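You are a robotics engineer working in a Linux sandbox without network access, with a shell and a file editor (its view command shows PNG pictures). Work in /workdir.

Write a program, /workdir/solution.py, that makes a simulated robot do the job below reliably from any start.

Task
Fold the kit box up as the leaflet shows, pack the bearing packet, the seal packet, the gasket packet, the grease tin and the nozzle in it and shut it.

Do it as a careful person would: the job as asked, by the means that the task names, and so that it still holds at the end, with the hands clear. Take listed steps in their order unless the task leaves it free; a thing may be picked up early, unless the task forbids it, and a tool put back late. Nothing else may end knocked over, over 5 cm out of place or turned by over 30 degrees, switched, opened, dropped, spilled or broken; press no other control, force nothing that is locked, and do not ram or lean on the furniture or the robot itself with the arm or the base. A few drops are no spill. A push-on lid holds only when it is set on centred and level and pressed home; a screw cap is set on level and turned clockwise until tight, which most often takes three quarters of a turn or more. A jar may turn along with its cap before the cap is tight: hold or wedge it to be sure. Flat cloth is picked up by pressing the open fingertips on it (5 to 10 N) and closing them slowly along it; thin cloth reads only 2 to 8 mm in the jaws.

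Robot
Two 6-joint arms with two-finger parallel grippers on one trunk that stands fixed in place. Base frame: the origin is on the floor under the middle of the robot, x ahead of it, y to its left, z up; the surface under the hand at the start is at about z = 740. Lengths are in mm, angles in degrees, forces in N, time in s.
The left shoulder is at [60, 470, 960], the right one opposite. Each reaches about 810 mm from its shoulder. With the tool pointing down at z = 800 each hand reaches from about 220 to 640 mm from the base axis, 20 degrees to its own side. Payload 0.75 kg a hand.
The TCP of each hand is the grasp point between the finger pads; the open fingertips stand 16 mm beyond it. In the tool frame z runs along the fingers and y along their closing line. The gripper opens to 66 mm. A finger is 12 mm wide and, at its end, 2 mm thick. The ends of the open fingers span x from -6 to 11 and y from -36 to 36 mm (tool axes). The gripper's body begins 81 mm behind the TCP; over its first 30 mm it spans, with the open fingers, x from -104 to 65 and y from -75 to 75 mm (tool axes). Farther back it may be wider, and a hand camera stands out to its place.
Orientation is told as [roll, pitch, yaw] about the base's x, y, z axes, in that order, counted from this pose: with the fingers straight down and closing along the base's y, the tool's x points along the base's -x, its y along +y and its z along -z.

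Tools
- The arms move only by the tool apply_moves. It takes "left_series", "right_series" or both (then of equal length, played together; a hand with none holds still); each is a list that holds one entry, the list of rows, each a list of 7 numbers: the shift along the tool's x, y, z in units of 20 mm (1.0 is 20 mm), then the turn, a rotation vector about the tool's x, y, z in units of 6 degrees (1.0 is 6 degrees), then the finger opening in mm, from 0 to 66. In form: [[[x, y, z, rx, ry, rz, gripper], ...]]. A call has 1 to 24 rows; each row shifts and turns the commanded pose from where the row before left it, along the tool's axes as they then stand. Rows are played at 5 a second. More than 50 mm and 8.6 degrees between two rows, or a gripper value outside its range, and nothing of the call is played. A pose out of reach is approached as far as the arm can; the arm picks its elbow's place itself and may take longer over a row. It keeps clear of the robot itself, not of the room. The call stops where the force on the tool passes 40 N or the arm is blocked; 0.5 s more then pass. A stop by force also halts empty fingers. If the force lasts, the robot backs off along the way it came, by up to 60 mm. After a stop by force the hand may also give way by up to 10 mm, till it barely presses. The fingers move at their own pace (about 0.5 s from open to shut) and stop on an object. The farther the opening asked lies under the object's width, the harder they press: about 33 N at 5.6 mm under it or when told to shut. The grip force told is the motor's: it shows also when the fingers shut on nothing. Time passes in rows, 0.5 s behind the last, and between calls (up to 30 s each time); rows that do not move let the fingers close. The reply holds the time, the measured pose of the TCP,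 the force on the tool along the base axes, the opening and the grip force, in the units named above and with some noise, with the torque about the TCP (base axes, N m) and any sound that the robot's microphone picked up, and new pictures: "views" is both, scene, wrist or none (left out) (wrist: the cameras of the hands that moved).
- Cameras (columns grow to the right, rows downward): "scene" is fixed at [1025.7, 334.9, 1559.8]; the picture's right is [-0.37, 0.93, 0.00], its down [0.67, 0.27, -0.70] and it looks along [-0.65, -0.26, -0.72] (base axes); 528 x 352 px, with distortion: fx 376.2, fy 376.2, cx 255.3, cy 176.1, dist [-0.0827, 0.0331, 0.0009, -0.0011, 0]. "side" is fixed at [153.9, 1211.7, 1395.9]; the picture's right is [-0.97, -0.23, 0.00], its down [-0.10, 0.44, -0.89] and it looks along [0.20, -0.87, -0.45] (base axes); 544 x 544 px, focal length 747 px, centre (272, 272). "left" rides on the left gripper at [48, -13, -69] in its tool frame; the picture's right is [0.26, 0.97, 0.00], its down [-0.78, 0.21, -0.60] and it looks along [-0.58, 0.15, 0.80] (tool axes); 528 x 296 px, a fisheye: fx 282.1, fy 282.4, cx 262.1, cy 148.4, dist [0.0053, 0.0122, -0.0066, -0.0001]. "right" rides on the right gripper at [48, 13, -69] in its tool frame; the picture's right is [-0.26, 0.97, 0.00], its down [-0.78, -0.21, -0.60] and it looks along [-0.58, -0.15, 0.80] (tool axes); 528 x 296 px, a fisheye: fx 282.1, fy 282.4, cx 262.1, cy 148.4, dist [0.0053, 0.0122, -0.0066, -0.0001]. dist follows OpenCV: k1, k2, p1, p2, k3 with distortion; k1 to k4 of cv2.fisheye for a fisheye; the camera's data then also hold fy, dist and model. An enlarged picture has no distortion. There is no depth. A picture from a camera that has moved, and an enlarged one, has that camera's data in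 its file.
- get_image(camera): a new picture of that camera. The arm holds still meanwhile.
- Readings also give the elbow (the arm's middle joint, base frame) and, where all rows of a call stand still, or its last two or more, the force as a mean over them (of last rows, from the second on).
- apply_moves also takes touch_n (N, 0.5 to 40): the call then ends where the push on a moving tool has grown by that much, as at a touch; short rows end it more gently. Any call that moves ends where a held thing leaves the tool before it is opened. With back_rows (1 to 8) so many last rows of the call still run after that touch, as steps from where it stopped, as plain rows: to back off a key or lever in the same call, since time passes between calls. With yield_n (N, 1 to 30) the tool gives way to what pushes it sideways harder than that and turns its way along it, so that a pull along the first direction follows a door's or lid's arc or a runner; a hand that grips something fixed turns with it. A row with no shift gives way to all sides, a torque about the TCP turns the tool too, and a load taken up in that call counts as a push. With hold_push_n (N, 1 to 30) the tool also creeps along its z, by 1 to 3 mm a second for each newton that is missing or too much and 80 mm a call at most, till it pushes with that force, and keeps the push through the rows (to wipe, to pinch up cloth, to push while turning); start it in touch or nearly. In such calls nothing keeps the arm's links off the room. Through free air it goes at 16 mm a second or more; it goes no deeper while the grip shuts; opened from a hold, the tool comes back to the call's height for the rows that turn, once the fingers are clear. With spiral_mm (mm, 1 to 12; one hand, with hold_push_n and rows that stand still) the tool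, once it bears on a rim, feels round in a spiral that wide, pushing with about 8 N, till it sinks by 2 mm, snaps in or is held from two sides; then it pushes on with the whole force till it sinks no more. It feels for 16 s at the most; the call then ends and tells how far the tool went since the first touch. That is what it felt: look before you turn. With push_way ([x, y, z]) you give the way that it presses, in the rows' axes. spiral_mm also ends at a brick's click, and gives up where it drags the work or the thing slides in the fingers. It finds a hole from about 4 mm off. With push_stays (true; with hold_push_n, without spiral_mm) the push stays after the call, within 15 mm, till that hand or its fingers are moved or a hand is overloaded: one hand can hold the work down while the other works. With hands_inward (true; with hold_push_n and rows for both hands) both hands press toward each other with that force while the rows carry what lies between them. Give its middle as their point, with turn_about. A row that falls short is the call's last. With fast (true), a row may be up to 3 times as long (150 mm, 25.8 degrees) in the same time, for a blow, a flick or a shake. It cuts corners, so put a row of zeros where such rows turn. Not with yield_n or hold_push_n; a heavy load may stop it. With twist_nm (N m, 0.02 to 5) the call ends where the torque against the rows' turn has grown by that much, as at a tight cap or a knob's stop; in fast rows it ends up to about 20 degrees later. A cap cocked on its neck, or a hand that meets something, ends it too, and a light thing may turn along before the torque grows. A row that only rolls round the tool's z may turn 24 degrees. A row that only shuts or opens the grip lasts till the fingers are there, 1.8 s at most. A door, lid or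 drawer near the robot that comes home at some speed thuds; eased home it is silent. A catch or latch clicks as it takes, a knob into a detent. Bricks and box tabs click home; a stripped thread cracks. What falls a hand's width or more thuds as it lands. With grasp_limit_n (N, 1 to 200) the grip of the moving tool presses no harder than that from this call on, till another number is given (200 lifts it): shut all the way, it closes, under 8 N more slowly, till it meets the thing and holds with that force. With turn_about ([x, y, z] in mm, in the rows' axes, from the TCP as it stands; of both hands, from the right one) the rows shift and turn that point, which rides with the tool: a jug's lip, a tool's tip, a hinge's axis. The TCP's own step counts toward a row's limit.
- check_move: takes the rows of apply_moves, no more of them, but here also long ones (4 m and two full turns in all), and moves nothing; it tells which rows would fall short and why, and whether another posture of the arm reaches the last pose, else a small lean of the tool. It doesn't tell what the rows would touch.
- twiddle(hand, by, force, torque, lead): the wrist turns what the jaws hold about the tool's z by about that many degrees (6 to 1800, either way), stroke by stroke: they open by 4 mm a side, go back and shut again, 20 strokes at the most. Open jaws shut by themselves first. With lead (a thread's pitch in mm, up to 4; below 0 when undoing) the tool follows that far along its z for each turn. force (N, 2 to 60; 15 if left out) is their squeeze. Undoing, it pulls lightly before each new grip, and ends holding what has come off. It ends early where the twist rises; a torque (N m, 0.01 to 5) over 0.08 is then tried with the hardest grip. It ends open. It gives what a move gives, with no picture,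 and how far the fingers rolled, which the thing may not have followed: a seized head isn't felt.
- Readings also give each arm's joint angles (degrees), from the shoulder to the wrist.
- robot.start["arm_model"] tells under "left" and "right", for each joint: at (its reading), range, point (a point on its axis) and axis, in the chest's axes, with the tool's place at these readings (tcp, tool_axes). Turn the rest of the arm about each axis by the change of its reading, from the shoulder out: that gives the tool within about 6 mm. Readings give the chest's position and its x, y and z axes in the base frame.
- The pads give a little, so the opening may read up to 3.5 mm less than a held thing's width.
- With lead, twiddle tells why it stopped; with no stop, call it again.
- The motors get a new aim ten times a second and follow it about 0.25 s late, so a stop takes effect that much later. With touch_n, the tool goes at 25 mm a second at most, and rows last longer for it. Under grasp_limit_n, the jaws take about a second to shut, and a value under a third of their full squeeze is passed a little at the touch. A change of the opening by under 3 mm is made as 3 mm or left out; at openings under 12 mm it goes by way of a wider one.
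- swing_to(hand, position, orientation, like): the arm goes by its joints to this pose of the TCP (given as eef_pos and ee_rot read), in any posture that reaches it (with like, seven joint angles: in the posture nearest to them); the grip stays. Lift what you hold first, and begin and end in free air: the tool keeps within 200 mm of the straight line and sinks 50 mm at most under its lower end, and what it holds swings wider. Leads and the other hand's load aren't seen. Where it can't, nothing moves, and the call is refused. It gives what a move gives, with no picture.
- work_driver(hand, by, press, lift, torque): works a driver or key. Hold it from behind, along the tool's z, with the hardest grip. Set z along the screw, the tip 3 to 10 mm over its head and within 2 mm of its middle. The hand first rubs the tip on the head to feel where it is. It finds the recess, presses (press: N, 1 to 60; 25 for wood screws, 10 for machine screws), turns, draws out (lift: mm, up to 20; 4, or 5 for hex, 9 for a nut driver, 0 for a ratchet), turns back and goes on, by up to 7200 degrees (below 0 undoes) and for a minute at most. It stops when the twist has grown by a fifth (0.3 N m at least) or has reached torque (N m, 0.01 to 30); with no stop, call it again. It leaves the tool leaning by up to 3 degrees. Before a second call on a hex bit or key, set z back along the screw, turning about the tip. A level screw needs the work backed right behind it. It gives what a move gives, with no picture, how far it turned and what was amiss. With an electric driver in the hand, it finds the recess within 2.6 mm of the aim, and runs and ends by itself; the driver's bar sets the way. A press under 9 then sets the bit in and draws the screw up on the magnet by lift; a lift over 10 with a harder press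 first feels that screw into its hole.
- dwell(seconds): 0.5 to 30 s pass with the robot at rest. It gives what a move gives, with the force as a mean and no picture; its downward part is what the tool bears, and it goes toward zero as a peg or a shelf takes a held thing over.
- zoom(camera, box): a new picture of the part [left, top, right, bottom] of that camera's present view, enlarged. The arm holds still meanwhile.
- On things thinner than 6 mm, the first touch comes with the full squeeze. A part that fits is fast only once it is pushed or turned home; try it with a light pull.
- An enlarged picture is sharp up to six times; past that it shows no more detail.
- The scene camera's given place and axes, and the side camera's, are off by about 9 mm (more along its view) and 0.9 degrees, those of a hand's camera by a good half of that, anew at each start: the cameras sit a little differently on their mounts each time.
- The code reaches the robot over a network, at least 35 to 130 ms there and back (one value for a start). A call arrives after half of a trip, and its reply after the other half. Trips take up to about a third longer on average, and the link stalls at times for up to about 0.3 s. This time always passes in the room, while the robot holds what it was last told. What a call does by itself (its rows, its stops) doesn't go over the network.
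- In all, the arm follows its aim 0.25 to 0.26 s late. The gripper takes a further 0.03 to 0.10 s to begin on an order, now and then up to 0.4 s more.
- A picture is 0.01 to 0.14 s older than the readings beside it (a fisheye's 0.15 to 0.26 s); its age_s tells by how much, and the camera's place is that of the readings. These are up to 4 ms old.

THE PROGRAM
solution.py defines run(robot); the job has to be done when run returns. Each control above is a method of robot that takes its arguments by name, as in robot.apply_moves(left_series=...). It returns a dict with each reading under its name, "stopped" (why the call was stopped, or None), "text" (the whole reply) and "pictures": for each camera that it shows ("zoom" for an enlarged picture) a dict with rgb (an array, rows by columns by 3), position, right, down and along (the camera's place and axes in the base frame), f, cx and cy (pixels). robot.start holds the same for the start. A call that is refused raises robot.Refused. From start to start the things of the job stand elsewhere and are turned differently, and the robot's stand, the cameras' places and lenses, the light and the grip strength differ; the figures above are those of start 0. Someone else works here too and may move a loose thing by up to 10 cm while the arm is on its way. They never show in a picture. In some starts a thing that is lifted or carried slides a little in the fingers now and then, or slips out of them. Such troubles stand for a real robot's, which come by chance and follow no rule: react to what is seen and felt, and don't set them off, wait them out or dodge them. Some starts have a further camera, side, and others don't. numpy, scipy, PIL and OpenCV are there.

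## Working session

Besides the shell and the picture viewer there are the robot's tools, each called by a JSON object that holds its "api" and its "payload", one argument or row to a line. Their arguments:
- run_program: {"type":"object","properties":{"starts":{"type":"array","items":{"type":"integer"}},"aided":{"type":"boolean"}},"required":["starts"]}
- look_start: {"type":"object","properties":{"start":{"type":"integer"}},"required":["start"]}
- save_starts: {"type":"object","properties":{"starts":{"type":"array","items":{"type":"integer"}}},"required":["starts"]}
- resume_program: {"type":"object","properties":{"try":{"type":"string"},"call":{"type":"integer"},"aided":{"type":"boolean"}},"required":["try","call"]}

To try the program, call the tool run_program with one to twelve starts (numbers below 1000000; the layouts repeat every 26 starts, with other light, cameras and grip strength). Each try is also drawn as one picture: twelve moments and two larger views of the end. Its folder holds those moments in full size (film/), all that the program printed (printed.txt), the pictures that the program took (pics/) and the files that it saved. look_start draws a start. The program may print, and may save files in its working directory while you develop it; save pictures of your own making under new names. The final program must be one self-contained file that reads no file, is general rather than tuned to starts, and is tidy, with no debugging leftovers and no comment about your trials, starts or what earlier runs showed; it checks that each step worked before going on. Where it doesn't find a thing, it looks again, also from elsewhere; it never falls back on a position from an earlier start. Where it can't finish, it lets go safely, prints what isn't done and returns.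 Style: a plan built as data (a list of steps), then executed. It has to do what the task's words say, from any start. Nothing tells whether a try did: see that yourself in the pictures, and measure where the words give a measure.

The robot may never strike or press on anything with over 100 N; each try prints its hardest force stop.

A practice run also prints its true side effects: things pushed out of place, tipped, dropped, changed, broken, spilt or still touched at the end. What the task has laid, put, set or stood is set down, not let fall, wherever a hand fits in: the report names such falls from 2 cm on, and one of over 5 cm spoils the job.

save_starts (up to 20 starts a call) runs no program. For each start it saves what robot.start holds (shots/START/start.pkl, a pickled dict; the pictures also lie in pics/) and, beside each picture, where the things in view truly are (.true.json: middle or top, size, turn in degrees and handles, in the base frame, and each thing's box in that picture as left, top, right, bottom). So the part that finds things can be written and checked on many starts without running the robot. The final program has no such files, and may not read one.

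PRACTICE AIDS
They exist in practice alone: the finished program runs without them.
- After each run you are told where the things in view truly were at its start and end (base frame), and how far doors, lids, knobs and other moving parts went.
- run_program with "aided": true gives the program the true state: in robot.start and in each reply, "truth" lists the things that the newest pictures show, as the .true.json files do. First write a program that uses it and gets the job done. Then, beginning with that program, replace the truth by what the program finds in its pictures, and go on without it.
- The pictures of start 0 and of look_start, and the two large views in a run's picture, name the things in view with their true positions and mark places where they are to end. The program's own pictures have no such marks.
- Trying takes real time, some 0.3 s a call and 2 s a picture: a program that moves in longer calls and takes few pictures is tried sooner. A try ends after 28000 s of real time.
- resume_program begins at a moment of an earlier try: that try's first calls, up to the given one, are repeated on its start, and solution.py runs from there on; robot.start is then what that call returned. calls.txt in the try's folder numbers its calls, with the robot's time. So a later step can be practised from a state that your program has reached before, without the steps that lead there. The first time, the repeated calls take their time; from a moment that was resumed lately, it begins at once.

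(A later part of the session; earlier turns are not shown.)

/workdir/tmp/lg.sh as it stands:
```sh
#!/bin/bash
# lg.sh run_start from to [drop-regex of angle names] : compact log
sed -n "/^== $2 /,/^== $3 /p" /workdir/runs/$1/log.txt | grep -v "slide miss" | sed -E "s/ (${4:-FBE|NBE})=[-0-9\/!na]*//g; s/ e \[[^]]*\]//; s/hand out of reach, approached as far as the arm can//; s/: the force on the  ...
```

{"api": "run_program", "payload": {
  "starts": [8,3,6,11,14,16,18,19],
  "aided": true
}}

```text
start 8: the program ran to its end; ended at 2375 s after 1061 calls; force stops 2, the hardest at 50 N; side effects: kit box on the floor; kit seal on the floor; kit nozzle is still touched; picture: runs/064_start8/film.png
truly, at the start (base frame, mm): kit box middle [424.0, 88.0, 741.0], turned -172.0 degrees; bearing packet middle [319.0, 383.0, 754.0], turned -29.0 degrees; kit box inside top [424.0, 87.0, 743.0], turned -172.0 degrees; seal packet middle [433.0, 351.0, 753.0], turned 106.0 degrees; gasket packet middle [527.0, 358.0, 749.0], turned 113.0 degrees; grease tin middle [358.0, -279.0, 751.0], turned 91.0 degrees; nozzle middle [441.0, -342.0, 755.0], turned -123.0 degrees; kit box right back ear middle [330.0, -31.0, 741.0], turned to 0.0 degrees (shut 90.0, open 0.0); kit box right lid wing middle [354.0, -132.0, 741.0], turned to 0.0 degrees (shut 90.0, open 0.0); kit box wall top middle [405.0, 219.0, 741.0], turned to -0.0 degrees (shut 90.0, open 0.0); kit box inner wall middle [401.0, 245.0, 741.0], turned to 0.0 degrees (shut 90.0, open 0.0); kit box front wall middle [409.0, 192.0, 741.0], turned to -0.0 degrees (shut 90.0, open 0.0); kit box right front ear middle [299.0, 179.0, 741.0], turned to -0.0 degrees (shut 90.0, open 0.0);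 kit box right side middle [315.0, 73.0, 741.0], turned to 0.0 degrees (shut 90.0, open 0.0); kit box back wall middle [439.0, -16.0, 741.0], turned to -0.0 degrees (shut 90.0, open 0.0); kit box lid middle [453.0, -115.0, 741.0], turned to 0.0 degrees (shut 90.0, open 0.0)
truly, at the end (base frame, mm): kit box middle [455.0, -367.0, 1.0], turned 33.0 degrees; bearing packet middle [457.0, -347.0, 26.0], turned 118.0 degrees; kit box inside top [454.0, -366.0, 3.0], turned 33.0 degrees; seal packet middle [618.0, -207.0, 13.0], turned -151.0 degrees; gasket packet middle [155.0, -146.0, 55.0], turned -44.0 degrees; grease tin middle [448.0, -265.0, 16.0], turned 103.0 degrees; nozzle middle [73.0, 95.0, 153.0], turned -150.0 degrees
truly, parts that move: kit box right back ear turns from 90 (shut) to 0 (open) degrees: 0 at the start, -15.5 to 168.3 on the way, 84.6 at the end; kit box right lid wing turns from 90 (shut) to 0 (open) degrees: 0 at the start, 0 to 168.9 on the way, 89.9 at the end; kit box wall top turns from 90 (shut) to 0 (open) degrees: -0 at the start, -0.3 to 90.2 on the way, 76.1 at the end; kit box inner wall turns from 90 (shut) to 0 (open) degrees: 0 at the start, 0 to 154.5 on the way, 102.8 at the end; kit box front wall turns from 90 (shut) to 0 (open) degrees: -0 at the start, -1.9 to 94.1 on the way, 89.5 at the end; kit box right front ear turns from 90 (shut) to 0 (open) degrees: -0 at the start, -15.2 to 163.7 on the way, 89.6 at the end; kit box right side turns from 90 (shut) to 0 (open) degrees: 0 at the start, 0 to 143.6 on the way, 89.4 at the end; kit box back wall turns from 90 (shut) to 0 (open) degrees: -0 at the start, -5.1 to 84.5 on the way, 84.4 at the end
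shut the lid: stopped in row 8 (right hand): the force on the tool passed its limit at 40 N (the readings are from after the stop); the commanded pose is now the measured one
shut the lid: the box can't be made out
shut the lid: the box can't be made out
shut the lid: the box can't be made out
Not done: shut the lid; take the hands clear

start 3: the program ran to its end; ended at 2307 s after 1020 calls; force stops 3, the hardest at 42 N; side effects: none; picture: runs/064_start3/film.png
truly, at the start (base frame, mm): kit box middle [424.0, 19.0, 741.0], turned -178.0 degrees; bearing packet middle [369.0, 285.0, 754.0], turned 129.0 degrees; kit box inside top [424.0, 18.0, 743.0], turned -178.0 degrees; seal packet middle [592.0, 396.0, 753.0], turned -67.0 degrees; gasket packet middle [522.0, 373.0, 749.0], turned -116.0 degrees; grease tin middle [415.0, -393.0, 751.0], turned -133.0 degrees; nozzle middle [500.0, -419.0, 755.0], turned 162.0 degrees; kit box inner wall middle [419.0, 178.0, 741.0], turned to 0.0 degrees (shut 90.0, open 0.0); kit box wall top middle [420.0, 151.0, 741.0], turned to -0.0 degrees (shut 90.0, open 0.0); kit box front wall middle [421.0, 125.0, 741.0], turned to -0.0 degrees (shut 90.0, open 0.0); kit box right front ear middle [311.0, 124.0, 741.0], turned to -0.0 degrees (shut 90.0, open 0.0); kit box left front ear middle [531.0, 130.0, 741.0], turned to -0.0 degrees (shut 90.0, open 0.0); kit box right back ear middle [317.0, -88.0, 741.0], turned to 0.0 degrees (shut 90.0, open 0.0); kit box right lid wing middle [330.0, -192.0, 741.0], turned to 0.0 degrees (shut 90.0, open 0.0); kit box right side middle [314.0, 16.0, 741.0], turned to 0.0 degrees (shut 90.0, open 0.0); kit box back wall middle [427.0, -86.0, 741.0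], turned to -0.0 degrees (shut 90.0, open 0.0)
truly, at the end (base frame, mm): kit box middle [349.0, 209.0, 741.0], turned 155.0 degrees; bearing packet middle [290.0, 217.0, 757.0], turned 161.0 degrees; kit box inside top [348.0, 207.0, 743.0], turned 155.0 degrees; seal packet middle [340.0, 210.0, 756.0], turned -107.0 degrees; gasket packet middle [374.0, 182.0, 752.0], turned -108.0 degrees; grease tin middle [293.0, 169.0, 754.0], turned -94.0 degrees; nozzle middle [342.0, 142.0, 758.0], turned -126.0 degrees; kit box right front ear middle [330.0, 304.0, 765.0], turned to 89.6 degrees (shut 90.0, open 0.0); kit box wall top middle [382.0, 280.0, 789.0], turned to 80.3 degrees (shut 90.0, open 0.0); kit box front wall middle [384.0, 283.0, 765.0], turned to 89.5 degrees (shut 90.0, open 0.0); kit box inner wall middle [381.0, 277.0, 766.0], turned to 98.7 degrees (shut 90.0, open 0.0); kit box right side middle [270.0, 246.0, 765.0], turned to 89.1 degrees (shut 90.0, open 0.0); kit box left front ear middle [435.0, 256.0, 765.0], turned to 89.6 degrees (shut 90.0, open 0.0); kit box right lid wing middle [223.0, 134.0, 854.0], turned to 88.3 degrees (shut 90.0, open 0.0); kit box right back ear middle [260.0, 162.0, 765.0], turned to 85.0 degrees (shut 90.0, open 0.0); kit box lid flap middle [289.0, 80.0, 930.0], turned to 71.2 degrees (shut 90.0, open 0.0)
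truly, parts that move: kit box inner wall turns from 90 (shut) to 0 (open) degrees: 0 at the start, 0 to 154.5 on the way, 98.7 at the end; kit box wall top turns from 90 (shut) to 0 (open) degrees: -0 at the start, -0.2 to 86.5 on the way, 80.3 at the end; kit box front wall turns from 90 (shut) to 0 (open) degrees: -0 at the start, -2.2 to 95.3 on the way, 89.5 at the end; kit box right front ear turns from 90 (shut) to 0 (open) degrees: -0 at the start, -21.4 to 166.7 on the way, 89.6 at the end; kit box left front ear turns from 90 (shut) to 0 (open) degrees: -0 at the start, -7.2 to 171.8 on the way, 89.6 at the end; kit box right back ear turns from 90 (shut) to 0 (open) degrees: 0 at the start, -21.8 to 165.2 on the way, 85 at the end; kit box right lid wing turns from 90 (shut) to 0 (open) degrees: 0 at the start, 0 to 158.6 on the way, 88.3 at the end; kit box right side turns from 90 (shut) to 0 (open) degrees: 0 at the start, 0 to 145.5 on the way, 89.1 at the end
shut the lid: stopped in row 8 (right hand): the force on the tool passed its limit at 40 N (the readings are from after the stop); the commanded pose is now the measured one
shut the lid: the box can't be made out
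shut the lid: the box can't be made out
shut the lid: the box can't be made out
Not done: shut the lid; take the hands clear

start 6: the program ran to its end; ended at 2811 s after 1332 calls; force stops 2, the hardest at 48 N; side effects: none; picture: runs/064_start6/film.png
truly, at the start (base frame, mm): kit box middle [417.0, 29.0, 741.0], turned -178.0 degrees; bearing packet middle [303.0, 379.0, 754.0], turned 88.0 degrees; kit box inside top [417.0, 27.0, 743.0], turned -178.0 degrees; seal packet middle [483.0, 292.0, 753.0], turned -178.0 degrees; gasket packet middle [298.0, 456.0, 749.0], turned -98.0 degrees; grease tin middle [280.0, -314.0, 751.0], turned 73.0 degrees; nozzle middle [444.0, -349.0, 755.0], turned 8.0 degrees; kit box inner wall middle [412.0, 187.0, 741.0], turned to 0.0 degrees (shut 90.0, open 0.0); kit box wall top middle [413.0, 161.0, 741.0], turned to -0.0 degrees (shut 90.0, open 0.0); kit box front wall middle [414.0, 134.0, 741.0], turned to -0.0 degrees (shut 90.0, open 0.0); kit box right front ear middle [304.0, 133.0, 741.0], turned to -0.0 degrees (shut 90.0, open 0.0); kit box right back ear middle [310.0, -79.0, 741.0], turned to 0.0 degrees (shut 90.0, open 0.0); kit box left front ear middle [524.0, 139.0, 741.0], turned to -0.0 degrees (shut 90.0, open 0.0); kit box right side middle [307.0, 25.0, 741.0], turned to 0.0 degrees (shut 90.0, open 0.0); kit box right lid wing middle [323.0, -183.0, 741.0], turned to 0.0 degrees (shut 90.0, open 0.0); kit box back wall middle [420.0, -77.0, 741.0], turned to -0.0 degrees (shut 90.0, open 0.0)
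truly, at the end (base frame, mm): kit box middle [362.0, -105.0, 741.0], turned 164.0 degrees; bearing packet middle [319.0, -63.0, 757.0], turned 165.0 degrees; kit box inside top [362.0, -106.0, 743.0], turned 164.0 degrees; seal packet middle [377.0, -82.0, 756.0], turned 163.0 degrees; gasket packet middle [299.0, 454.0, 749.0], turned -102.0 degrees; grease tin middle [334.0, -422.0, 751.0], turned 52.0 degrees; nozzle middle [440.0, -420.0, 755.0], turned -3.0 degrees; kit box lid flap middle [300.0, -326.0, 889.0], turned to 62.1 degrees (shut 90.0, open 0.0); kit box lid middle [314.0, -276.0, 819.0], turned to 7.5 degrees (shut 90.0, open 0.0); kit box left lid wing middle [397.0, -289.0, 835.0], turned to 85.7 degrees (shut 90.0, open 0.0); kit box right lid wing middle [236.0, -244.0, 835.0], turned to 85.7 degrees (shut 90.0, open 0.0); kit box back wall middle [335.0, -202.0, 755.0], turned to 34.3 degrees (shut 90.0, open 0.0); kit box left back ear middle [399.0, -197.0, 765.0], turned to 89.9 degrees (shut 90.0, open 0.0); kit box right back ear middle [283.0, -164.0, 765.0], turned to 88.4 degrees (shut 90.0, open 0.0); kit box left side middle [446.0, -128.0, 765.0], turned to 89.1 degrees (shut 90.0, open 0.0); kit box right side middle [279.0, -81.0, 765.0], turned to 89.1 degrees (shut 90.0, open 0.0)
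truly, parts that move: kit box inner wall turns from 90 (shut) to 0 (open) degrees: 0 at the start, -0.1 to 154.5 on the way, 96.1 at the end; kit box wall top turns from 90 (shut) to 0 (open) degrees: -0 at the start, -1 to 87.4 on the way, 83 at the end; kit box front wall turns from 90 (shut) to 0 (open) degrees: -0 at the start, -2.3 to 93.2 on the way, 89.4 at the end; kit box right front ear turns from 90 (shut) to 0 (open) degrees: -0 at the start, -24.6 to 166.5 on the way, 89.6 at the end; kit box right back ear turns from 90 (shut) to 0 (open) degrees: 0 at the start, -25 to 167.3 on the way, 88.4 at the end; kit box left front ear turns from 90 (shut) to 0 (open) degrees: -0 at the start, -8 to 150.4 on the way, 89.6 at the end; kit box right side turns from 90 (shut) to 0 (open) degrees: 0 at the start, 0 to 146.6 on the way, 89.1 at the end; kit box right lid wing turns from 90 (shut) to 0 (open) degrees: 0 at the start, -0.1 to 153.9 on the way, 85.7 at the end
crease the inner wall: the inner wall doesn't stay up
pack the bearing packet: the bearing packet has slipped from the fingers
pack the seal packet: the seal packet isn't in the box
pack the gasket packet: the left hand can't reach [ 431. -105.  822.]
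pack the gasket packet: the left hand can't reach [ 423. -102.  817.]
pack the gasket packet: the left hand can't reach [ 428. -104.  819.]
pack the gasket packet: the left hand can't reach [ 424. -102.  819.]
Not done: pack the gasket packet; pack the grease tin; pack the nozzle; shut the lid; take the hands clear

start 11: the program ran to its end; ended at 2521 s after 1172 calls; force stops 0; side effects: kit box on the floor; kit grease on the floor; kit seal is still touched; kit nozzle is still touched; picture: runs/064_start11/film.png
truly, at the start (base frame, mm): kit box middle [427.0, 133.0, 741.0], turned -164.0 degrees; bearing packet middle [450.0, 354.0, 754.0], turned 106.0 degrees; kit box inside top [428.0, 132.0, 743.0], turned -164.0 degrees; seal packet middle [593.0, 314.0, 753.0], turned -76.0 degrees; gasket packet middle [666.0, 351.0, 749.0], turned 122.0 degrees; grease tin middle [291.0, -223.0, 751.0], turned 92.0 degrees; nozzle middle [391.0, -281.0, 755.0], turned -132.0 degrees; kit box right back ear middle [350.0, 3.0, 741.0], turned to 0.0 degrees (shut 90.0, open 0.0); kit box right lid wing middle [388.0, -94.0, 741.0], turned to 0.0 degrees (shut 90.0, open 0.0); kit box wall top middle [391.0, 261.0, 741.0], turned to -0.0 degrees (shut 90.0, open 0.0); kit box inner wall middle [384.0, 286.0, 741.0], turned to 0.0 degrees (shut 90.0, open 0.0); kit box front wall middle [398.0, 235.0, 741.0], turned to -0.0 degrees (shut 90.0, open 0.0); kit box back wall middle [456.0, 32.0, 741.0], turned to -0.0 degrees (shut 90.0, open 0.0); kit box left front ear middle [504.0, 267.0, 741.0], turned to -0.0 degrees (shut 90.0, open 0.0); kit box lid middle [483.0, -64.0, 741.0], turned to 0.0 degrees (shut 90.0, open 0.0); kit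 box right side middle [321.0, 103.0, 741.0], turned to 0.0 degrees (shut 90.0, open 0.0)
truly, at the end (base frame, mm): kit box middle [492.0, -306.0, 97.0], turned -156.0 degrees; bearing packet middle [161.0, -82.0, 69.0], turned -133.0 degrees; seal packet middle [109.0, -16.0, 160.0], turned -109.0 degrees; gasket packet middle [210.0, -49.0, 55.0], turned 30.0 degrees; grease tin middle [-680.0, 363.0, 21.0], turned -107.0 degrees; nozzle middle [117.0, -68.0, 153.0], turned -26.0 degrees
truly, parts that move: kit box right back ear turns from 90 (shut) to 0 (open) degrees: 0 at the start, -24.7 to 165 on the way, 83.1 at the end; kit box right lid wing turns from 90 (shut) to 0 (open) degrees: 0 at the start, 0 to 159 on the way, 87.8 at the end; kit box wall top turns from 90 (shut) to 0 (open) degrees: -0 at the start, -0.2 to 88.2 on the way, 38.9 at the end; kit box inner wall turns from 90 (shut) to 0 (open) degrees: 0 at the start, -0.1 to 154.5 on the way, 63.9 at the end; kit box front wall turns from 90 (shut) to 0 (open) degrees: -0 at the start, -3 to 96.4 on the way, 35.9 at the end; kit box back wall turns from 90 (shut) to 0 (open) degrees: -0 at the start, -0.8 to 38.3 on the way, 38.3 at the end; kit box left front ear turns from 90 (shut) to 0 (open) degrees: -0 at the start, -8.5 to 166.2 on the way, 85 at the end; kit box lid turns from 90 (shut) to 0 (open) degrees: 0 at the start, -1.1 to 80.1 on the way, 79.4 at the end
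fold the wall top and the inner wall down till the tabs click: the inner wall hasn't come down over the ears
shut the lid: the flap doesn't go in
shut the lid: the box can't be made out
shut the lid: the box can't be made out
shut the lid: the box can't be made out
Not done: shut the lid; take the hands clear

start 14: the program ran to its end; ended at 3141 s after 1367 calls; force stops 1, the hardest at 44 N; side effects: none; picture: runs/064_start14/film.png
truly, at the start (base frame, mm): kit box middle [458.0, 108.0, 741.0], turned 151.0 degrees; bearing packet middle [498.0, 407.0, 754.0], turned -85.0 degrees; kit box inside top [457.0, 106.0, 743.0], turned 151.0 degrees; seal packet middle [609.0, 315.0, 753.0], turned 156.0 degrees; gasket packet middle [393.0, 468.0, 749.0], turned 32.0 degrees; grease tin middle [378.0, -279.0, 751.0], turned -105.0 degrees; nozzle middle [496.0, -278.0, 755.0], turned 97.0 degrees; kit box lid middle [357.0, -71.0, 741.0], turned to 0.0 degrees (shut 90.0, open 0.0); kit box lid flap middle [311.0, -154.0, 741.0], turned to 0.0 degrees (shut 90.0, open 0.0); kit box right lid wing middle [269.0, -25.0, 741.0], turned to 0.0 degrees (shut 90.0, open 0.0); kit box left lid wing middle [443.0, -123.0, 741.0], turned to 0.0 degrees (shut 90.0, open 0.0); kit box back wall middle [406.0, 16.0, 741.0], turned to -0.0 degrees (shut 90.0, open 0.0); kit box right back ear middle [311.0, 70.0, 741.0], turned to 0.0 degrees (shut 90.0, open 0.0); kit box left back ear middle [503.0, -37.0, 741.0], turned to 0.0 degrees (shut 90.0, open 0.0); kit box right front ear middle [415.0, 255.0, 741.0], turned to -0.0 degrees (shut 90.0, open 0.0); kit box right side middle [362.0, 162.0, 741.0], turned to 0.0 degrees (shut 90.0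, open 0.0)
truly, at the end (base frame, mm): kit box middle [393.0, 141.0, 741.0], turned 136.0 degrees; bearing packet middle [346.0, 168.0, 757.0], turned -101.0 degrees; kit box inside top [392.0, 140.0, 743.0], turned 136.0 degrees; seal packet middle [379.0, 121.0, 756.0], turned 165.0 degrees; gasket packet middle [417.0, 84.0, 752.0], turned 18.0 degrees; grease tin middle [337.0, 125.0, 754.0], turned -99.0 degrees; nozzle middle [372.0, 84.0, 758.0], turned 111.0 degrees; kit box right front ear middle [406.0, 238.0, 766.0], turned to 89.6 degrees (shut 90.0, open 0.0); kit box right lid wing middle [286.0, 150.0, 848.0], turned to 84.5 degrees (shut 90.0, open 0.0); kit box right side middle [330.0, 201.0, 765.0], turned to 88.9 degrees (shut 90.0, open 0.0); kit box wall top middle [448.0, 198.0, 789.0], turned to 79.6 degrees (shut 90.0, open 0.0); kit box lid flap middle [358.0, 104.0, 940.0], turned to 7.0 degrees (shut 90.0, open 0.0); kit box front wall middle [450.0, 200.0, 765.0], turned to 89.5 degrees (shut 90.0, open 0.0); kit box inner wall middle [445.0, 195.0, 767.0], turned to 99.4 degrees (shut 90.0, open 0.0); kit box right back ear middle [295.0, 125.0, 765.0], turned to 87.2 degrees (shut 90.0, open 0.0); kit box lid middle [335.0, 80.0, 851.0], turned to 57.2 degrees (shut 90.0, open 0.0)
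truly, parts that move: kit box lid turns from 90 (shut) to 0 (open) degrees: 0 at the start, -0.6 to 93.4 on the way, 57.2 at the end; kit box lid flap turns from 90 (shut) to 0 (open) degrees: 0 at the start, -51.7 to 119 on the way, 7 at the end; kit box right lid wing turns from 90 (shut) to 0 (open) degrees: 0 at the start, 0 to 161.7 on the way, 84.5 at the end; kit box left lid wing turns from 90 (shut) to 0 (open) degrees: 0 at the start, 0 to 159.5 on the way, 87.9 at the end; kit box back wall turns from 90 (shut) to 0 (open) degrees: -0 at the start, -1.3 to 90.5 on the way, 52.2 at the end; kit box right back ear turns from 90 (shut) to 0 (open) degrees: 0 at the start, -15.6 to 167.7 on the way, 87.2 at the end; kit box left back ear turns from 90 (shut) to 0 (open) degrees: 0 at the start, -5.8 to 167.8 on the way, 88 at the end; kit box right front ear turns from 90 (shut) to 0 (open) degrees: -0 at the start, -15.1 to 166.1 on the way, 89.6 at the end
fold the wall top and the inner wall down till the tabs click: the inner wall hasn't come down over the ears
shut the lid: the lid isn't shut
shut the lid: the right hand can't reach [262.  47. 809.]
shut the lid: the right hand can't reach [262.  47. 809.]
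shut the lid: the right hand can't reach [263.  47. 809.]
Not done: shut the lid; take the hands clear

start 16: the program ran to its end; ended at 2412 s after 1111 calls; force stops 1, the hardest at 50 N; side effects: kit box on the floor; picture: runs/064_start16/film.png
truly, at the start (base frame, mm): kit box middle [444.0, 106.0, 741.0], turned 168.0 degrees; bearing packet middle [448.0, 350.0, 754.0], turned -176.0 degrees; kit box inside top [444.0, 104.0, 743.0], turned 168.0 degrees; seal packet middle [533.0, 371.0, 753.0], turned 99.0 degrees; gasket packet middle [637.0, 247.0, 749.0], turned 86.0 degrees; grease tin middle [495.0, -290.0, 751.0], turned 5.0 degrees; nozzle middle [573.0, -237.0, 755.0], turned -132.0 degrees; kit box inner wall middle [476.0, 261.0, 741.0], turned to 0.0 degrees (shut 90.0, open 0.0); kit box wall top middle [471.0, 235.0, 741.0], turned to -0.0 degrees (shut 90.0, open 0.0); kit box front wall middle [466.0, 209.0, 741.0], turned to -0.0 degrees (shut 90.0, open 0.0); kit box right front ear middle [358.0, 233.0, 741.0], turned to -0.0 degrees (shut 90.0, open 0.0); kit box right lid wing middle [304.0, -78.0, 741.0], turned to 0.0 degrees (shut 90.0, open 0.0); kit box lid middle [403.0, -95.0, 741.0], turned to -0.0 degrees (shut 90.0, open 0.0); kit box left front ear middle [574.0, 189.0, 741.0], turned to -0.0 degrees (shut 90.0, open 0.0); kit box lid flap middle [384.0, -189.0, 741.0], turned to 0.0 degrees (shut 90.0, open 0.0); kit box right back ear middle [316.0, 25.0, 741.0], turned to 0.0 degrees (shut 90.0, open 0.0)
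truly, at the end (base frame, mm): kit box middle [167.0, 530.0, 1.0], turned -51.0 degrees; bearing packet middle [164.0, 460.0, 17.0], turned -44.0 degrees; kit box inside top [168.0, 531.0, 3.0], turned -51.0 degrees; seal packet middle [144.0, 538.0, 16.0], turned -151.0 degrees; gasket packet middle [128.0, 576.0, 12.0], turned -151.0 degrees; grease tin middle [238.0, 538.0, 14.0], turned 179.0 degrees; nozzle middle [177.0, 546.0, 16.0], turned 115.0 degrees
truly, parts that move: kit box inner wall turns from 90 (shut) to 0 (open) degrees: 0 at the start, 0 to 154.5 on the way, 94.5 at the end; kit box wall top turns from 90 (shut) to 0 (open) degrees: -0 at the start, -1 to 87.3 on the way, 84.6 at the end; kit box front wall turns from 90 (shut) to 0 (open) degrees: -0 at the start, -2.3 to 94.2 on the way, 89.4 at the end; kit box right front ear turns from 90 (shut) to 0 (open) degrees: -0 at the start, -19.8 to 164.9 on the way, 89.6 at the end; kit box right lid wing turns from 90 (shut) to 0 (open) degrees: 0 at the start, 0 to 158.7 on the way, 87.3 at the end; kit box lid turns from 90 (shut) to 0 (open) degrees: -0 at the start, -0.7 to 76 on the way, 28.7 at the end; kit box left front ear turns from 90 (shut) to 0 (open) degrees: -0 at the start, -10.4 to 166.9 on the way, 89.6 at the end; kit box lid flap turns from 90 (shut) to 0 (open) degrees: 0 at the start, 0 to 118.8 on the way, 64.3 at the end
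pack the bearing packet: the bearing packet has slipped from the fingers
pack the nozzle: the nozzle isn't between the fingers
shut the lid: the flap doesn't go in
shut the lid: the box can't be made out
shut the lid: the box can't be made out
shut the lid: the box can't be made out
Not done: shut the lid; take the hands clear

start 18: the program ran to its end; ended at 2603 s after 1228 calls; force stops 1, the hardest at 48 N; side effects: none; picture: runs/064_start18/film.png
truly, at the start (base frame, mm): kit box middle [389.0, 74.0, 741.0], turned 175.0 degrees; bearing packet middle [493.0, 339.0, 754.0], turned -15.0 degrees; kit box inside top [388.0, 72.0, 743.0], turned 175.0 degrees; seal packet middle [358.0, 287.0, 753.0], turned 75.0 degrees; gasket packet middle [349.0, 404.0, 749.0], turned -130.0 degrees; grease tin middle [542.0, -396.0, 751.0], turned -6.0 degrees; nozzle middle [398.0, -307.0, 755.0], turned -160.0 degrees; kit box wall top middle [400.0, 205.0, 741.0], turned to -0.0 degrees (shut 90.0, open 0.0); kit box front wall middle [398.0, 179.0, 741.0], turned to -0.0 degrees (shut 90.0, open 0.0); kit box inner wall middle [402.0, 232.0, 741.0], turned to 0.0 degrees (shut 90.0, open 0.0); kit box right front ear middle [288.0, 190.0, 741.0], turned to -0.0 degrees (shut 90.0, open 0.0); kit box left front ear middle [507.0, 171.0, 741.0], turned to -0.0 degrees (shut 90.0, open 0.0); kit box right side middle [279.0, 83.0, 741.0], turned to 0.0 degrees (shut 90.0, open 0.0); kit box right lid wing middle [271.0, -125.0, 741.0], turned to 0.0 degrees (shut 90.0, open 0.0); kit box right back ear middle [270.0, -21.0, 741.0], turned to 0.0 degrees (shut 90.0, open 0.0); kit box left side middle [498.0, 64.0, 741.0], turned to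 0.0 degrees (shut 90.0, open 0.0)
truly, at the end (base frame, mm): kit box middle [378.0, 1.0, 741.0], turned 162.0 degrees; bearing packet middle [342.0, 34.0, 757.0], turned -17.0 degrees; kit box inside top [378.0, 0.0, 743.0], turned 162.0 degrees; seal packet middle [391.0, 27.0, 756.0], turned 161.0 degrees; gasket packet middle [434.0, 1.0, 752.0], turned -111.0 degrees; grease tin middle [333.0, -21.0, 754.0], turned 50.0 degrees; nozzle middle [397.0, -40.0, 758.0], turned -129.0 degrees; kit box right front ear middle [348.0, 94.0, 765.0], turned to 89.6 degrees (shut 90.0, open 0.0); kit box back wall middle [352.0, -77.0, 765.0], turned to 87.5 degrees (shut 90.0, open 0.0); kit box left back ear middle [411.0, -92.0, 765.0], turned to 89.5 degrees (shut 90.0, open 0.0); kit box wall top middle [403.0, 76.0, 789.0], turned to 83.8 degrees (shut 90.0, open 0.0); kit box front wall middle [404.0, 79.0, 765.0], turned to 89.4 degrees (shut 90.0, open 0.0); kit box right back ear middle [296.0, -54.0, 765.0], turned to 89.5 degrees (shut 90.0, open 0.0); kit box inner wall middle [402.0, 72.0, 766.0], turned to 95.3 degrees (shut 90.0, open 0.0); kit box lid flap middle [400.0, 68.0, 763.0], turned to 84.7 degrees (shut 90.0, open 0.0); kit box right side middle [296.0, 29.0, 765.0], turned to 89.7 degrees (shut 90.0, open 0.0)
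truly, parts that move: kit box wall top turns from 90 (shut) to 0 (open) degrees: -0 at the start, -0.2 to 85.2 on the way, 83.8 at the end; kit box front wall turns from 90 (shut) to 0 (open) degrees: -0 at the start, -1.4 to 95 on the way, 89.4 at the end; kit box inner wall turns from 90 (shut) to 0 (open) degrees: 0 at the start, 0 to 154.5 on the way, 95.3 at the end; kit box right front ear turns from 90 (shut) to 0 (open) degrees: -0 at the start, -13.7 to 166.7 on the way, 89.6 at the end; kit box left front ear turns from 90 (shut) to 0 (open) degrees: -0 at the start, -7.2 to 168.2 on the way, 89.6 at the end; kit box right side turns from 90 (shut) to 0 (open) degrees: 0 at the start, -0.1 to 142.7 on the way, 89.7 at the end; kit box right lid wing turns from 90 (shut) to 0 (open) degrees: 0 at the start, -0.1 to 151.9 on the way, 87.8 at the end; kit box right back ear turns from 90 (shut) to 0 (open) degrees: 0 at the start, -14.1 to 168.2 on the way, 89.5 at the end
fold the wall top and the inner wall down till the tabs click: the inner wall hasn't come down over the ears
fold the wall top and the inner wall down till the tabs click: the inner wall hasn't come down over the ears
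The box is folded, packed and shut.

start 19: the program ran to its end; ended at 3201 s after 1499 calls; force stops 1, the hardest at 49 N; side effects: kit box flap is still touched; kit box right dust is still touched; kit box right side is still touched; picture: runs/064_start19/film.png
truly, at the start (base frame, mm): kit box middle [414.0, 96.0, 741.0], turned -166.0 degrees; bearing packet middle [558.0, 330.0, 754.0], turned -121.0 degrees; kit box inside top [414.0, 94.0, 743.0], turned -166.0 degrees; seal packet middle [331.0, 320.0, 753.0], turned 53.0 degrees; gasket packet middle [493.0, 421.0, 749.0], turned -85.0 degrees; grease tin middle [322.0, -245.0, 751.0], turned -128.0 degrees; nozzle middle [578.0, -301.0, 755.0], turned -150.0 degrees; kit box right back ear middle [333.0, -33.0, 741.0], turned to 0.0 degrees (shut 90.0, open 0.0); kit box right lid wing middle [368.0, -131.0, 741.0], turned to 0.0 degrees (shut 90.0, open 0.0); kit box back wall middle [440.0, -6.0, 741.0], turned to -0.0 degrees (shut 90.0, open 0.0); kit box lid middle [465.0, -103.0, 741.0], turned to 0.0 degrees (shut 90.0, open 0.0); kit box right side middle [307.0, 69.0, 741.0], turned to 0.0 degrees (shut 90.0, open 0.0); kit box lid flap middle [488.0, -196.0, 741.0], turned to 0.0 degrees (shut 90.0, open 0.0); kit box left back ear middle [546.0, 21.0, 741.0], turned to 0.0 degrees (shut 90.0, open 0.0); kit box left lid wing middle [562.0, -82.0, 741.0], turned to 0.0 degrees (shut 90.0, open 0.0); kit box inner wall middle [375.0, 250.0, 741.0], turned to 0.0 degrees (shut 90.0, open 0.0)
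truly, at the end (base frame, mm): kit box middle [273.0, 518.0, 744.0], turned 178.0 degrees; bearing packet middle [216.0, 523.0, 753.0], turned -83.0 degrees; seal packet middle [280.0, 504.0, 760.0], turned 129.0 degrees; gasket packet middle [334.0, 480.0, 762.0], turned -84.0 degrees; grease tin middle [224.0, 475.0, 751.0], turned -90.0 degrees; kit box lid flap middle [247.0, 359.0, 924.0], turned to 74.9 degrees (shut 90.0, open 0.0); kit box left lid wing middle [340.0, 384.0, 861.0], turned to 85.2 degrees (shut 90.0, open 0.0); kit box lid middle [257.0, 371.0, 842.0], turned to 32.7 degrees (shut 90.0, open 0.0); kit box right lid wing middle [175.0, 389.0, 842.0], turned to 87.4 degrees (shut 90.0, open 0.0); kit box left back ear middle [331.0, 433.0, 778.0], turned to 78.8 degrees (shut 90.0, open 0.0); kit box back wall middle [269.0, 418.0, 758.0], turned to 36.0 degrees (shut 90.0, open 0.0); kit box right back ear middle [206.0, 438.0, 762.0], turned to 80.2 degrees (shut 90.0, open 0.0); kit box left side middle [359.0, 515.0, 778.0], turned to 83.0 degrees (shut 90.0, open 0.0); kit box right side middle [183.0, 521.0, 757.0], turned to 84.7 degrees (shut 90.0, open 0.0); kit box inner wall middle [270.0, 606.0, 794.0], turned to 66.1 degrees (shut 90.0, open 0.0); kit box left front ear middle [333.0, 598.0, 778.0], turned to 84.0 degrees (shut 90.0, open 0.0)
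truly, parts that move: kit box right back ear turns from 90 (shut) to 0 (open) degrees: 0 at the start, -20.8 to 164.6 on the way, 80.2 at the end; kit box right lid wing turns from 90 (shut) to 0 (open) degrees: 0 at the start, 0 to 159 on the way, 87.4 at the end; kit box back wall turns from 90 (shut) to 0 (open) degrees: -0 at the start, -4.8 to 51.3 on the way, 36 at the end; kit box lid turns from 90 (shut) to 0 (open) degrees: 0 at the start, -0.7 to 76.6 on the way, 32.7 at the end; kit box right side turns from 90 (shut) to 0 (open) degrees: 0 at the start, 0 to 145.5 on the way, 84.7 at the end; kit box lid flap turns from 90 (shut) to 0 (open) degrees: 0 at the start, -0.3 to 136.5 on the way, 74.9 at the end; kit box left back ear turns from 90 (shut) to 0 (open) degrees: 0 at the start, -8.4 to 167.5 on the way, 78.8 at the end; kit box left lid wing turns from 90 (shut) to 0 (open) degrees: 0 at the start, 0 to 154 on the way, 85.2 at the end
crease the inner wall: the inner wall doesn't stay up
fold the wall top and the inner wall down till the tabs click: the inner wall hasn't come down over the ears
shut the lid: the flap doesn't go in
shut the lid: the box can't be made out
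shut the lid: the box can't be made out
shut the lid: the box can't be made out
Not done: shut the lid; take the hands clear
```

```bash
cd /workdir; F='FBE|NBE|FFE|NFE|IW|NS|FS|Fw|Nw'; for s in 8 3 11 16 19 14 18; do echo "#### $s"; W=135 tmp/lg.sh 064_start$s 24 25 "$F" | grep -v "^==" | sed -E 's/ w[0-9.]+ g[0-9.]+//g' | head -13; done
```

```text
#### 8
1003 ~ half [387 -3 -3] FW=91 LID=54 FL=66 WT=88 | l [22 76 51] e[1 -2 0] r [-23 19 123] e[1 -1 1]
1009 ~ tucked [400 10 -3] FW=91 LID=69 FL=72 WT=86 | l [22 69 71] e[13 23 -14] r [-24 12 103] e[13 -8 3]
1011 ~ entered [398 9 -4] FW=91 LID=68 FL=78 WT=89 | l [23 76 51] e[13 20 -5] r [-23 25 90] e[12 -5 22]
1017 ~ tucked [401 13 -5] FW=91 LID=68 FL=69 WT=88 | l [22 69 70] e[16 28 -15] r [-23 7 100] e[15 -8 1]
1019 ~ entered [398 12 -6] FW=91 LID=68 FL=73 WT=90 | l [23 75 51] e[15 24 -5] r [-22 17 89] e[14 -8 21]
1025 ~ tucked [404 13 -6] FW=91 LID=68 FL=67 WT=89 | l [22 69 69] e[19 31 -16] r [-24 3 98] e[18 -12 -1]
 !! 1026 stopped in row 8 (right hand) 40 N 
TROUBLE 1026 shut the lid - stopped in row 8 (right hand) 40 N 
 !! 1035 heard: thud, thud
 !! 1037 heard: thud
1041 look l [236 -48 -20] 0.05 WIDE BW=59/nan LID=5/nan
TROUBLE 1041 shut the lid - the box can't be made out []
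1050 look l [231 -59 -14] 0.05 WIDE BW=25/nan LID=36/nan
#### 3
970 ~ half [400 3 -4] FW=91 LID=54 FL=60 WT=86 | l [25 75 52] e[3 -3 1] r [-22 17 121] e[1 -2 -1]
976 ~ tucked [412 22 -7] FW=91 LID=68 FL=70 WT=85 | l [26 67 73] e[17 29 -12] r [-19 0 100] e[16 -10 0]
978 ~ entered [410 20 -8] FW=91 LID=67 FL=75 WT=86 | l [26 75 52] e[17 26 -4] r [-19 13 89] e[15 -7 21]
984 ~ tucked [413 20 -8] FW=91 LID=68 FL=66 WT=85 | l [25 67 73] e[18 30 -12] r [-16 -2 99] e[20 -13 -1]
 !! 985 stopped in row 8 (right hand) 40 N 
TROUBLE 985 shut the lid - stopped in row 8 (right hand) 40 N 
1000 look l [329 160 -25] 0.36 WIDE WT=87/80! BW=49/41! LID=48/34!
TROUBLE 1000 shut the lid - the box can't be made out []
1009 look l [337 179 -26] 0.42 WIDE WT=87/80! BW=42/41 LID=48/34!
TROUBLE 1009 shut the lid - the box can't be made out []
1018 look l [339 181 -26] 0.39 WIDE WT=87/80! BW=45/41 LID=44/34!
TROUBLE 1018 shut the lid - the box can't be made out []
END @1020 1908s cpu 153
#### 11
1116 ~ half [398 1 -3] FW=91 LID=54 FL=68 WT=86 | l [24 76 51] e[4 -2 0] r [-22 22 123] e[2 2 1]
1122 ~ tucked [411 15 -3] FW=91 LID=69 FL=75 WT=85 | l [23 69 71] e[14 25 -14] r [-21 11 101] e[16 -7 2]
1124 ~ entered [407 12 -4] FW=91 LID=73 FL=94 WT=86 | l [25 74 53] e[14 18 -3] r [-19 27 81] e[15 -3 14]
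1130 ~ tucked [395 10 -12] FW=91 LID=74 FL=94 WT=85 | l [25 67 75] e[8 17 -10] r [-17 22 101] e[7 2 2]
1132 ~ entered [383 5 -13] FW=91 LID=75 FL=96 WT=87 | l [27 74 52] e[2 7 -4] r [-15 41 82] e[0 4 14]
1138 ~ tucked [391 8 -15] FW=91 LID=74 FL=94 WT=86 | l [24 67 74] e[6 16 -12] r [-15 22 100] e[7 0 1]
1140 ~ entered [382 6 -16] FW=91 LID=75 FL=97 WT=88 | l [26 74 52] e[3 8 -5] r [-14 38 81] e[3 3 13]
TROUBLE 1141 shut the lid - the flap doesn't go in []
 !! 1148 heard: thud, thud
1152 look l [276 32 -39] 0.14 WIDE FW=90/36! WT=87/39! BW=-23/nan LID=-20/nan
TROUBLE 1152 shut the lid - the box can't be made out []
1161 look l [243 -44 -19] 0.13 WIDE BW=23/nan LID=-39/nan
TROUBLE 1161 shut the lid - the box can't be made out []
#### 16
1055 ~ half [387 3 -2] FW=91 LID=54 FL=60 WT=87 | l [23 76 51] e[1 -2 0] r [-23 21 122] e[1 0 0]
1061 ~ tucked [403 24 -6] FW=91 LID=69 FL=70 WT=86 | l [21 68 73] e[17 29 -12] r [-22 3 101] e[18 -6 2]
1063 ~ entered [398 20 -6] FW=91 LID=67 FL=77 WT=86 | l [22 76 50] e[15 25 -6] r [-20 18 90] e[16 -5 22]
1069 ~ tucked [401 28 -13] FW=91 LID=67 FL=71 WT=85 | l [20 68 73] e[18 35 -12] r [-21 -5 99] e[17 -6 0]
1071 ~ entered [394 26 -14] FW=91 LID=66 FL=78 WT=85 | l [21 75 50] e[15 31 -6] r [-19 9 89] e[14 -4 21]
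1077 ~ tucked [394 32 -22] FW=91 LID=66 FL=75 WT=85 | l [21 67 74] e[15 39 -11] r [-13 -10 99] e[16 -4 0]
1079 ~ entered [383 32 -23] FW=91 LID=67 FL=90 WT=85 | l [22 74 50] e[10 31 -7] r [-11 6 86] e[12 0 18]
TROUBLE 1080 shut the lid - the flap doesn't go in []
 !! 1085 heard: thud, thud, thud
1091 look l [215 -91 -1] 0.23 WIDE BW=117/nan LID=72/nan
TROUBLE 1091 shut the lid - the box can't be made out []
1100 look l [214 -91 -1] 0.18 WIDE BW=145/nan LID=44/nan
TROUBLE 1100 shut the lid - the box can't be made out []
#### 19
1443 ~ half [400 3 -2] FW=91 LID=53 FL=63 WT=87 | l [22 75 50] e[2 -3 -1] r [-23 17 124] e[2 -3 2]
1449 ~ tucked [415 17 -4] FW=91 LID=69 FL=70 WT=85 | l [20 66 74] e[16 22 -11] r [-21 6 102] e[19 -11 2]
1451 ~ entered [409 16 -4] FW=91 LID=68 FL=76 WT=87 | l [22 74 51] e[12 19 -5] r [-20 19 89] e[15 -9 21]
1457 ~ tucked [414 17 -6] FW=91 LID=69 FL=68 WT=85 | l [20 66 74] e[17 24 -12] r [-22 4 101] e[18 -12 2]
1459 ~ entered [411 18 -6] FW=91 LID=68 FL=74 WT=87 | l [22 73 51] e[16 23 -5] r [-21 17 89] e[16 -7 21]
1465 ~ tucked [413 17 -6] FW=91 LID=69 FL=68 WT=85 | l [21 67 73] e[16 27 -12] r [-20 2 100] e[19 -14 0]
1467 ~ entered [411 17 -6] FW=91 LID=67 FL=74 WT=87 | l [22 74 51] e[15 24 -6] r [-19 16 89] e[18 -10 21]
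TROUBLE 1468 shut the lid - the flap doesn't go in []
1479 look l [238 -42 -26] 0.12 WIDE BW=0/35! LID=-22/31!
TROUBLE 1479 shut the lid - the box can't be made out []
1488 look l [223 -7 -15] 0.16 WIDE BW=17/36! LID=-30/32!
TROUBLE 1488 shut the lid - the box can't be made out []
1497 look l [258 114 -33] 0.11 WIDE BW=-2/36! LID=-23/33!
#### 14
1134 ~ half [398 4 -3] FW=91 LID=54 FL=60 WT=86 | l [25 76 51] e[2 -2 0] r [-20 19 122] e[3 -2 0]
1138 ~ tucked [398 -1 -5] FW=89 LID=73 FL=87 WT=86 | l [23 68 84] e[3 2 -1] r [-22 38 100] e[2 1 1]
1140 ~ entered [398 0 -6] FW=89 LID=74 FL=89 WT=86 | l [21 78 56] e[3 5 0] r [-21 50 86] e[4 5 19]
1144 ~ tucked [398 -3 -8] FW=89 LID=74 FL=84 WT=85 | l [19 69 85] e[2 3 -1] r [-25 39 100] e[2 1 1]
1146 ~ entered [398 -2 -10] FW=89 LID=75 FL=85 WT=85 | l [16 81 54] e[2 7 -2] r [-25 51 85] e[4 5 18]
1150 ~ tucked [397 -7 -12] FW=89 LID=74 FL=84 WT=85 | l [14 70 84] e[2 2 -2] r [-27 43 101] e[1 2 2]
1152 ~ entered [396 -8 -12] FW=89 LID=85 FL=60 WT=85 | l [12 82 55] e[1 3 -1] r [-27 53 72] e[2 3 4]
1157 ~ home [396 -9 -12] FW=90 LID=92 FL=-18 WT=85 | l [3 131 90] e[-1 5 -2] r [-28 55 52] e[2 1 2]
1167 look l [398 -11 -12] 0.73 WIDE BW=48/50 LID=55/53 FL=66/-3!
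 lid 0.1 0.0
1173 look r [396 -11 -12] 0.72 BW=47/50 LID=57/53 FL=66/-3!
1183 ~ wall up [396 -10 -12] BW=90 FW=90 LID=68 FL=-3 WT=87 | l [23 75 50] e[4 -1 -1] r [-26 -54 63] e[-1 2 0]
1185 ~ half [396 -10 -12] FW=90 LID=68 FL=-3 WT=87 | l [23 75 50] e[4 -1 -1] r [-25 26 112] e[1 1 1]
#### 18
1198 ~ half [392 5 -3] FW=91 LID=55 FL=63 WT=85 | l [22 76 50] e[1 -3 -1] r [-22 20 120] e[1 0 -2]
1204 ~ tucked [407 22 -5] FW=91 LID=68 FL=72 WT=84 | l [21 69 69] e[15 27 -16] r [-21 6 99] e[17 -8 0]
1206 ~ entered [393 40 -2] FW=89 LID=70 FL=140 WT=84 | l [19 36 45] e[-4 3 -11] r [-21 17 85] e[2 9 18]
1210 ~ tucked [378 4 -18] FW=89 LID=74 FL=99 WT=84 | l [22 65 85] e[2 -1 0] r [-19 34 97] e[-1 2 -2]
1212 ~ entered [378 4 -18] FW=89 LID=86 FL=91 WT=84 | l [15 72 55] e[-1 -3 -1] r [-20 42 68] e[1 2 1]
1217 ~ home [378 2 -18] FW=89 LID=95 FL=85 WT=84 | l [3 120 90] e[-1 0 -2] r [-23 42 45] e[-1 -2 -6]
1225 look l [378 1 -18] 0.82 BW=81/88! LID=98/95 FL=67/85!
 lid 0.81 -3.0
```

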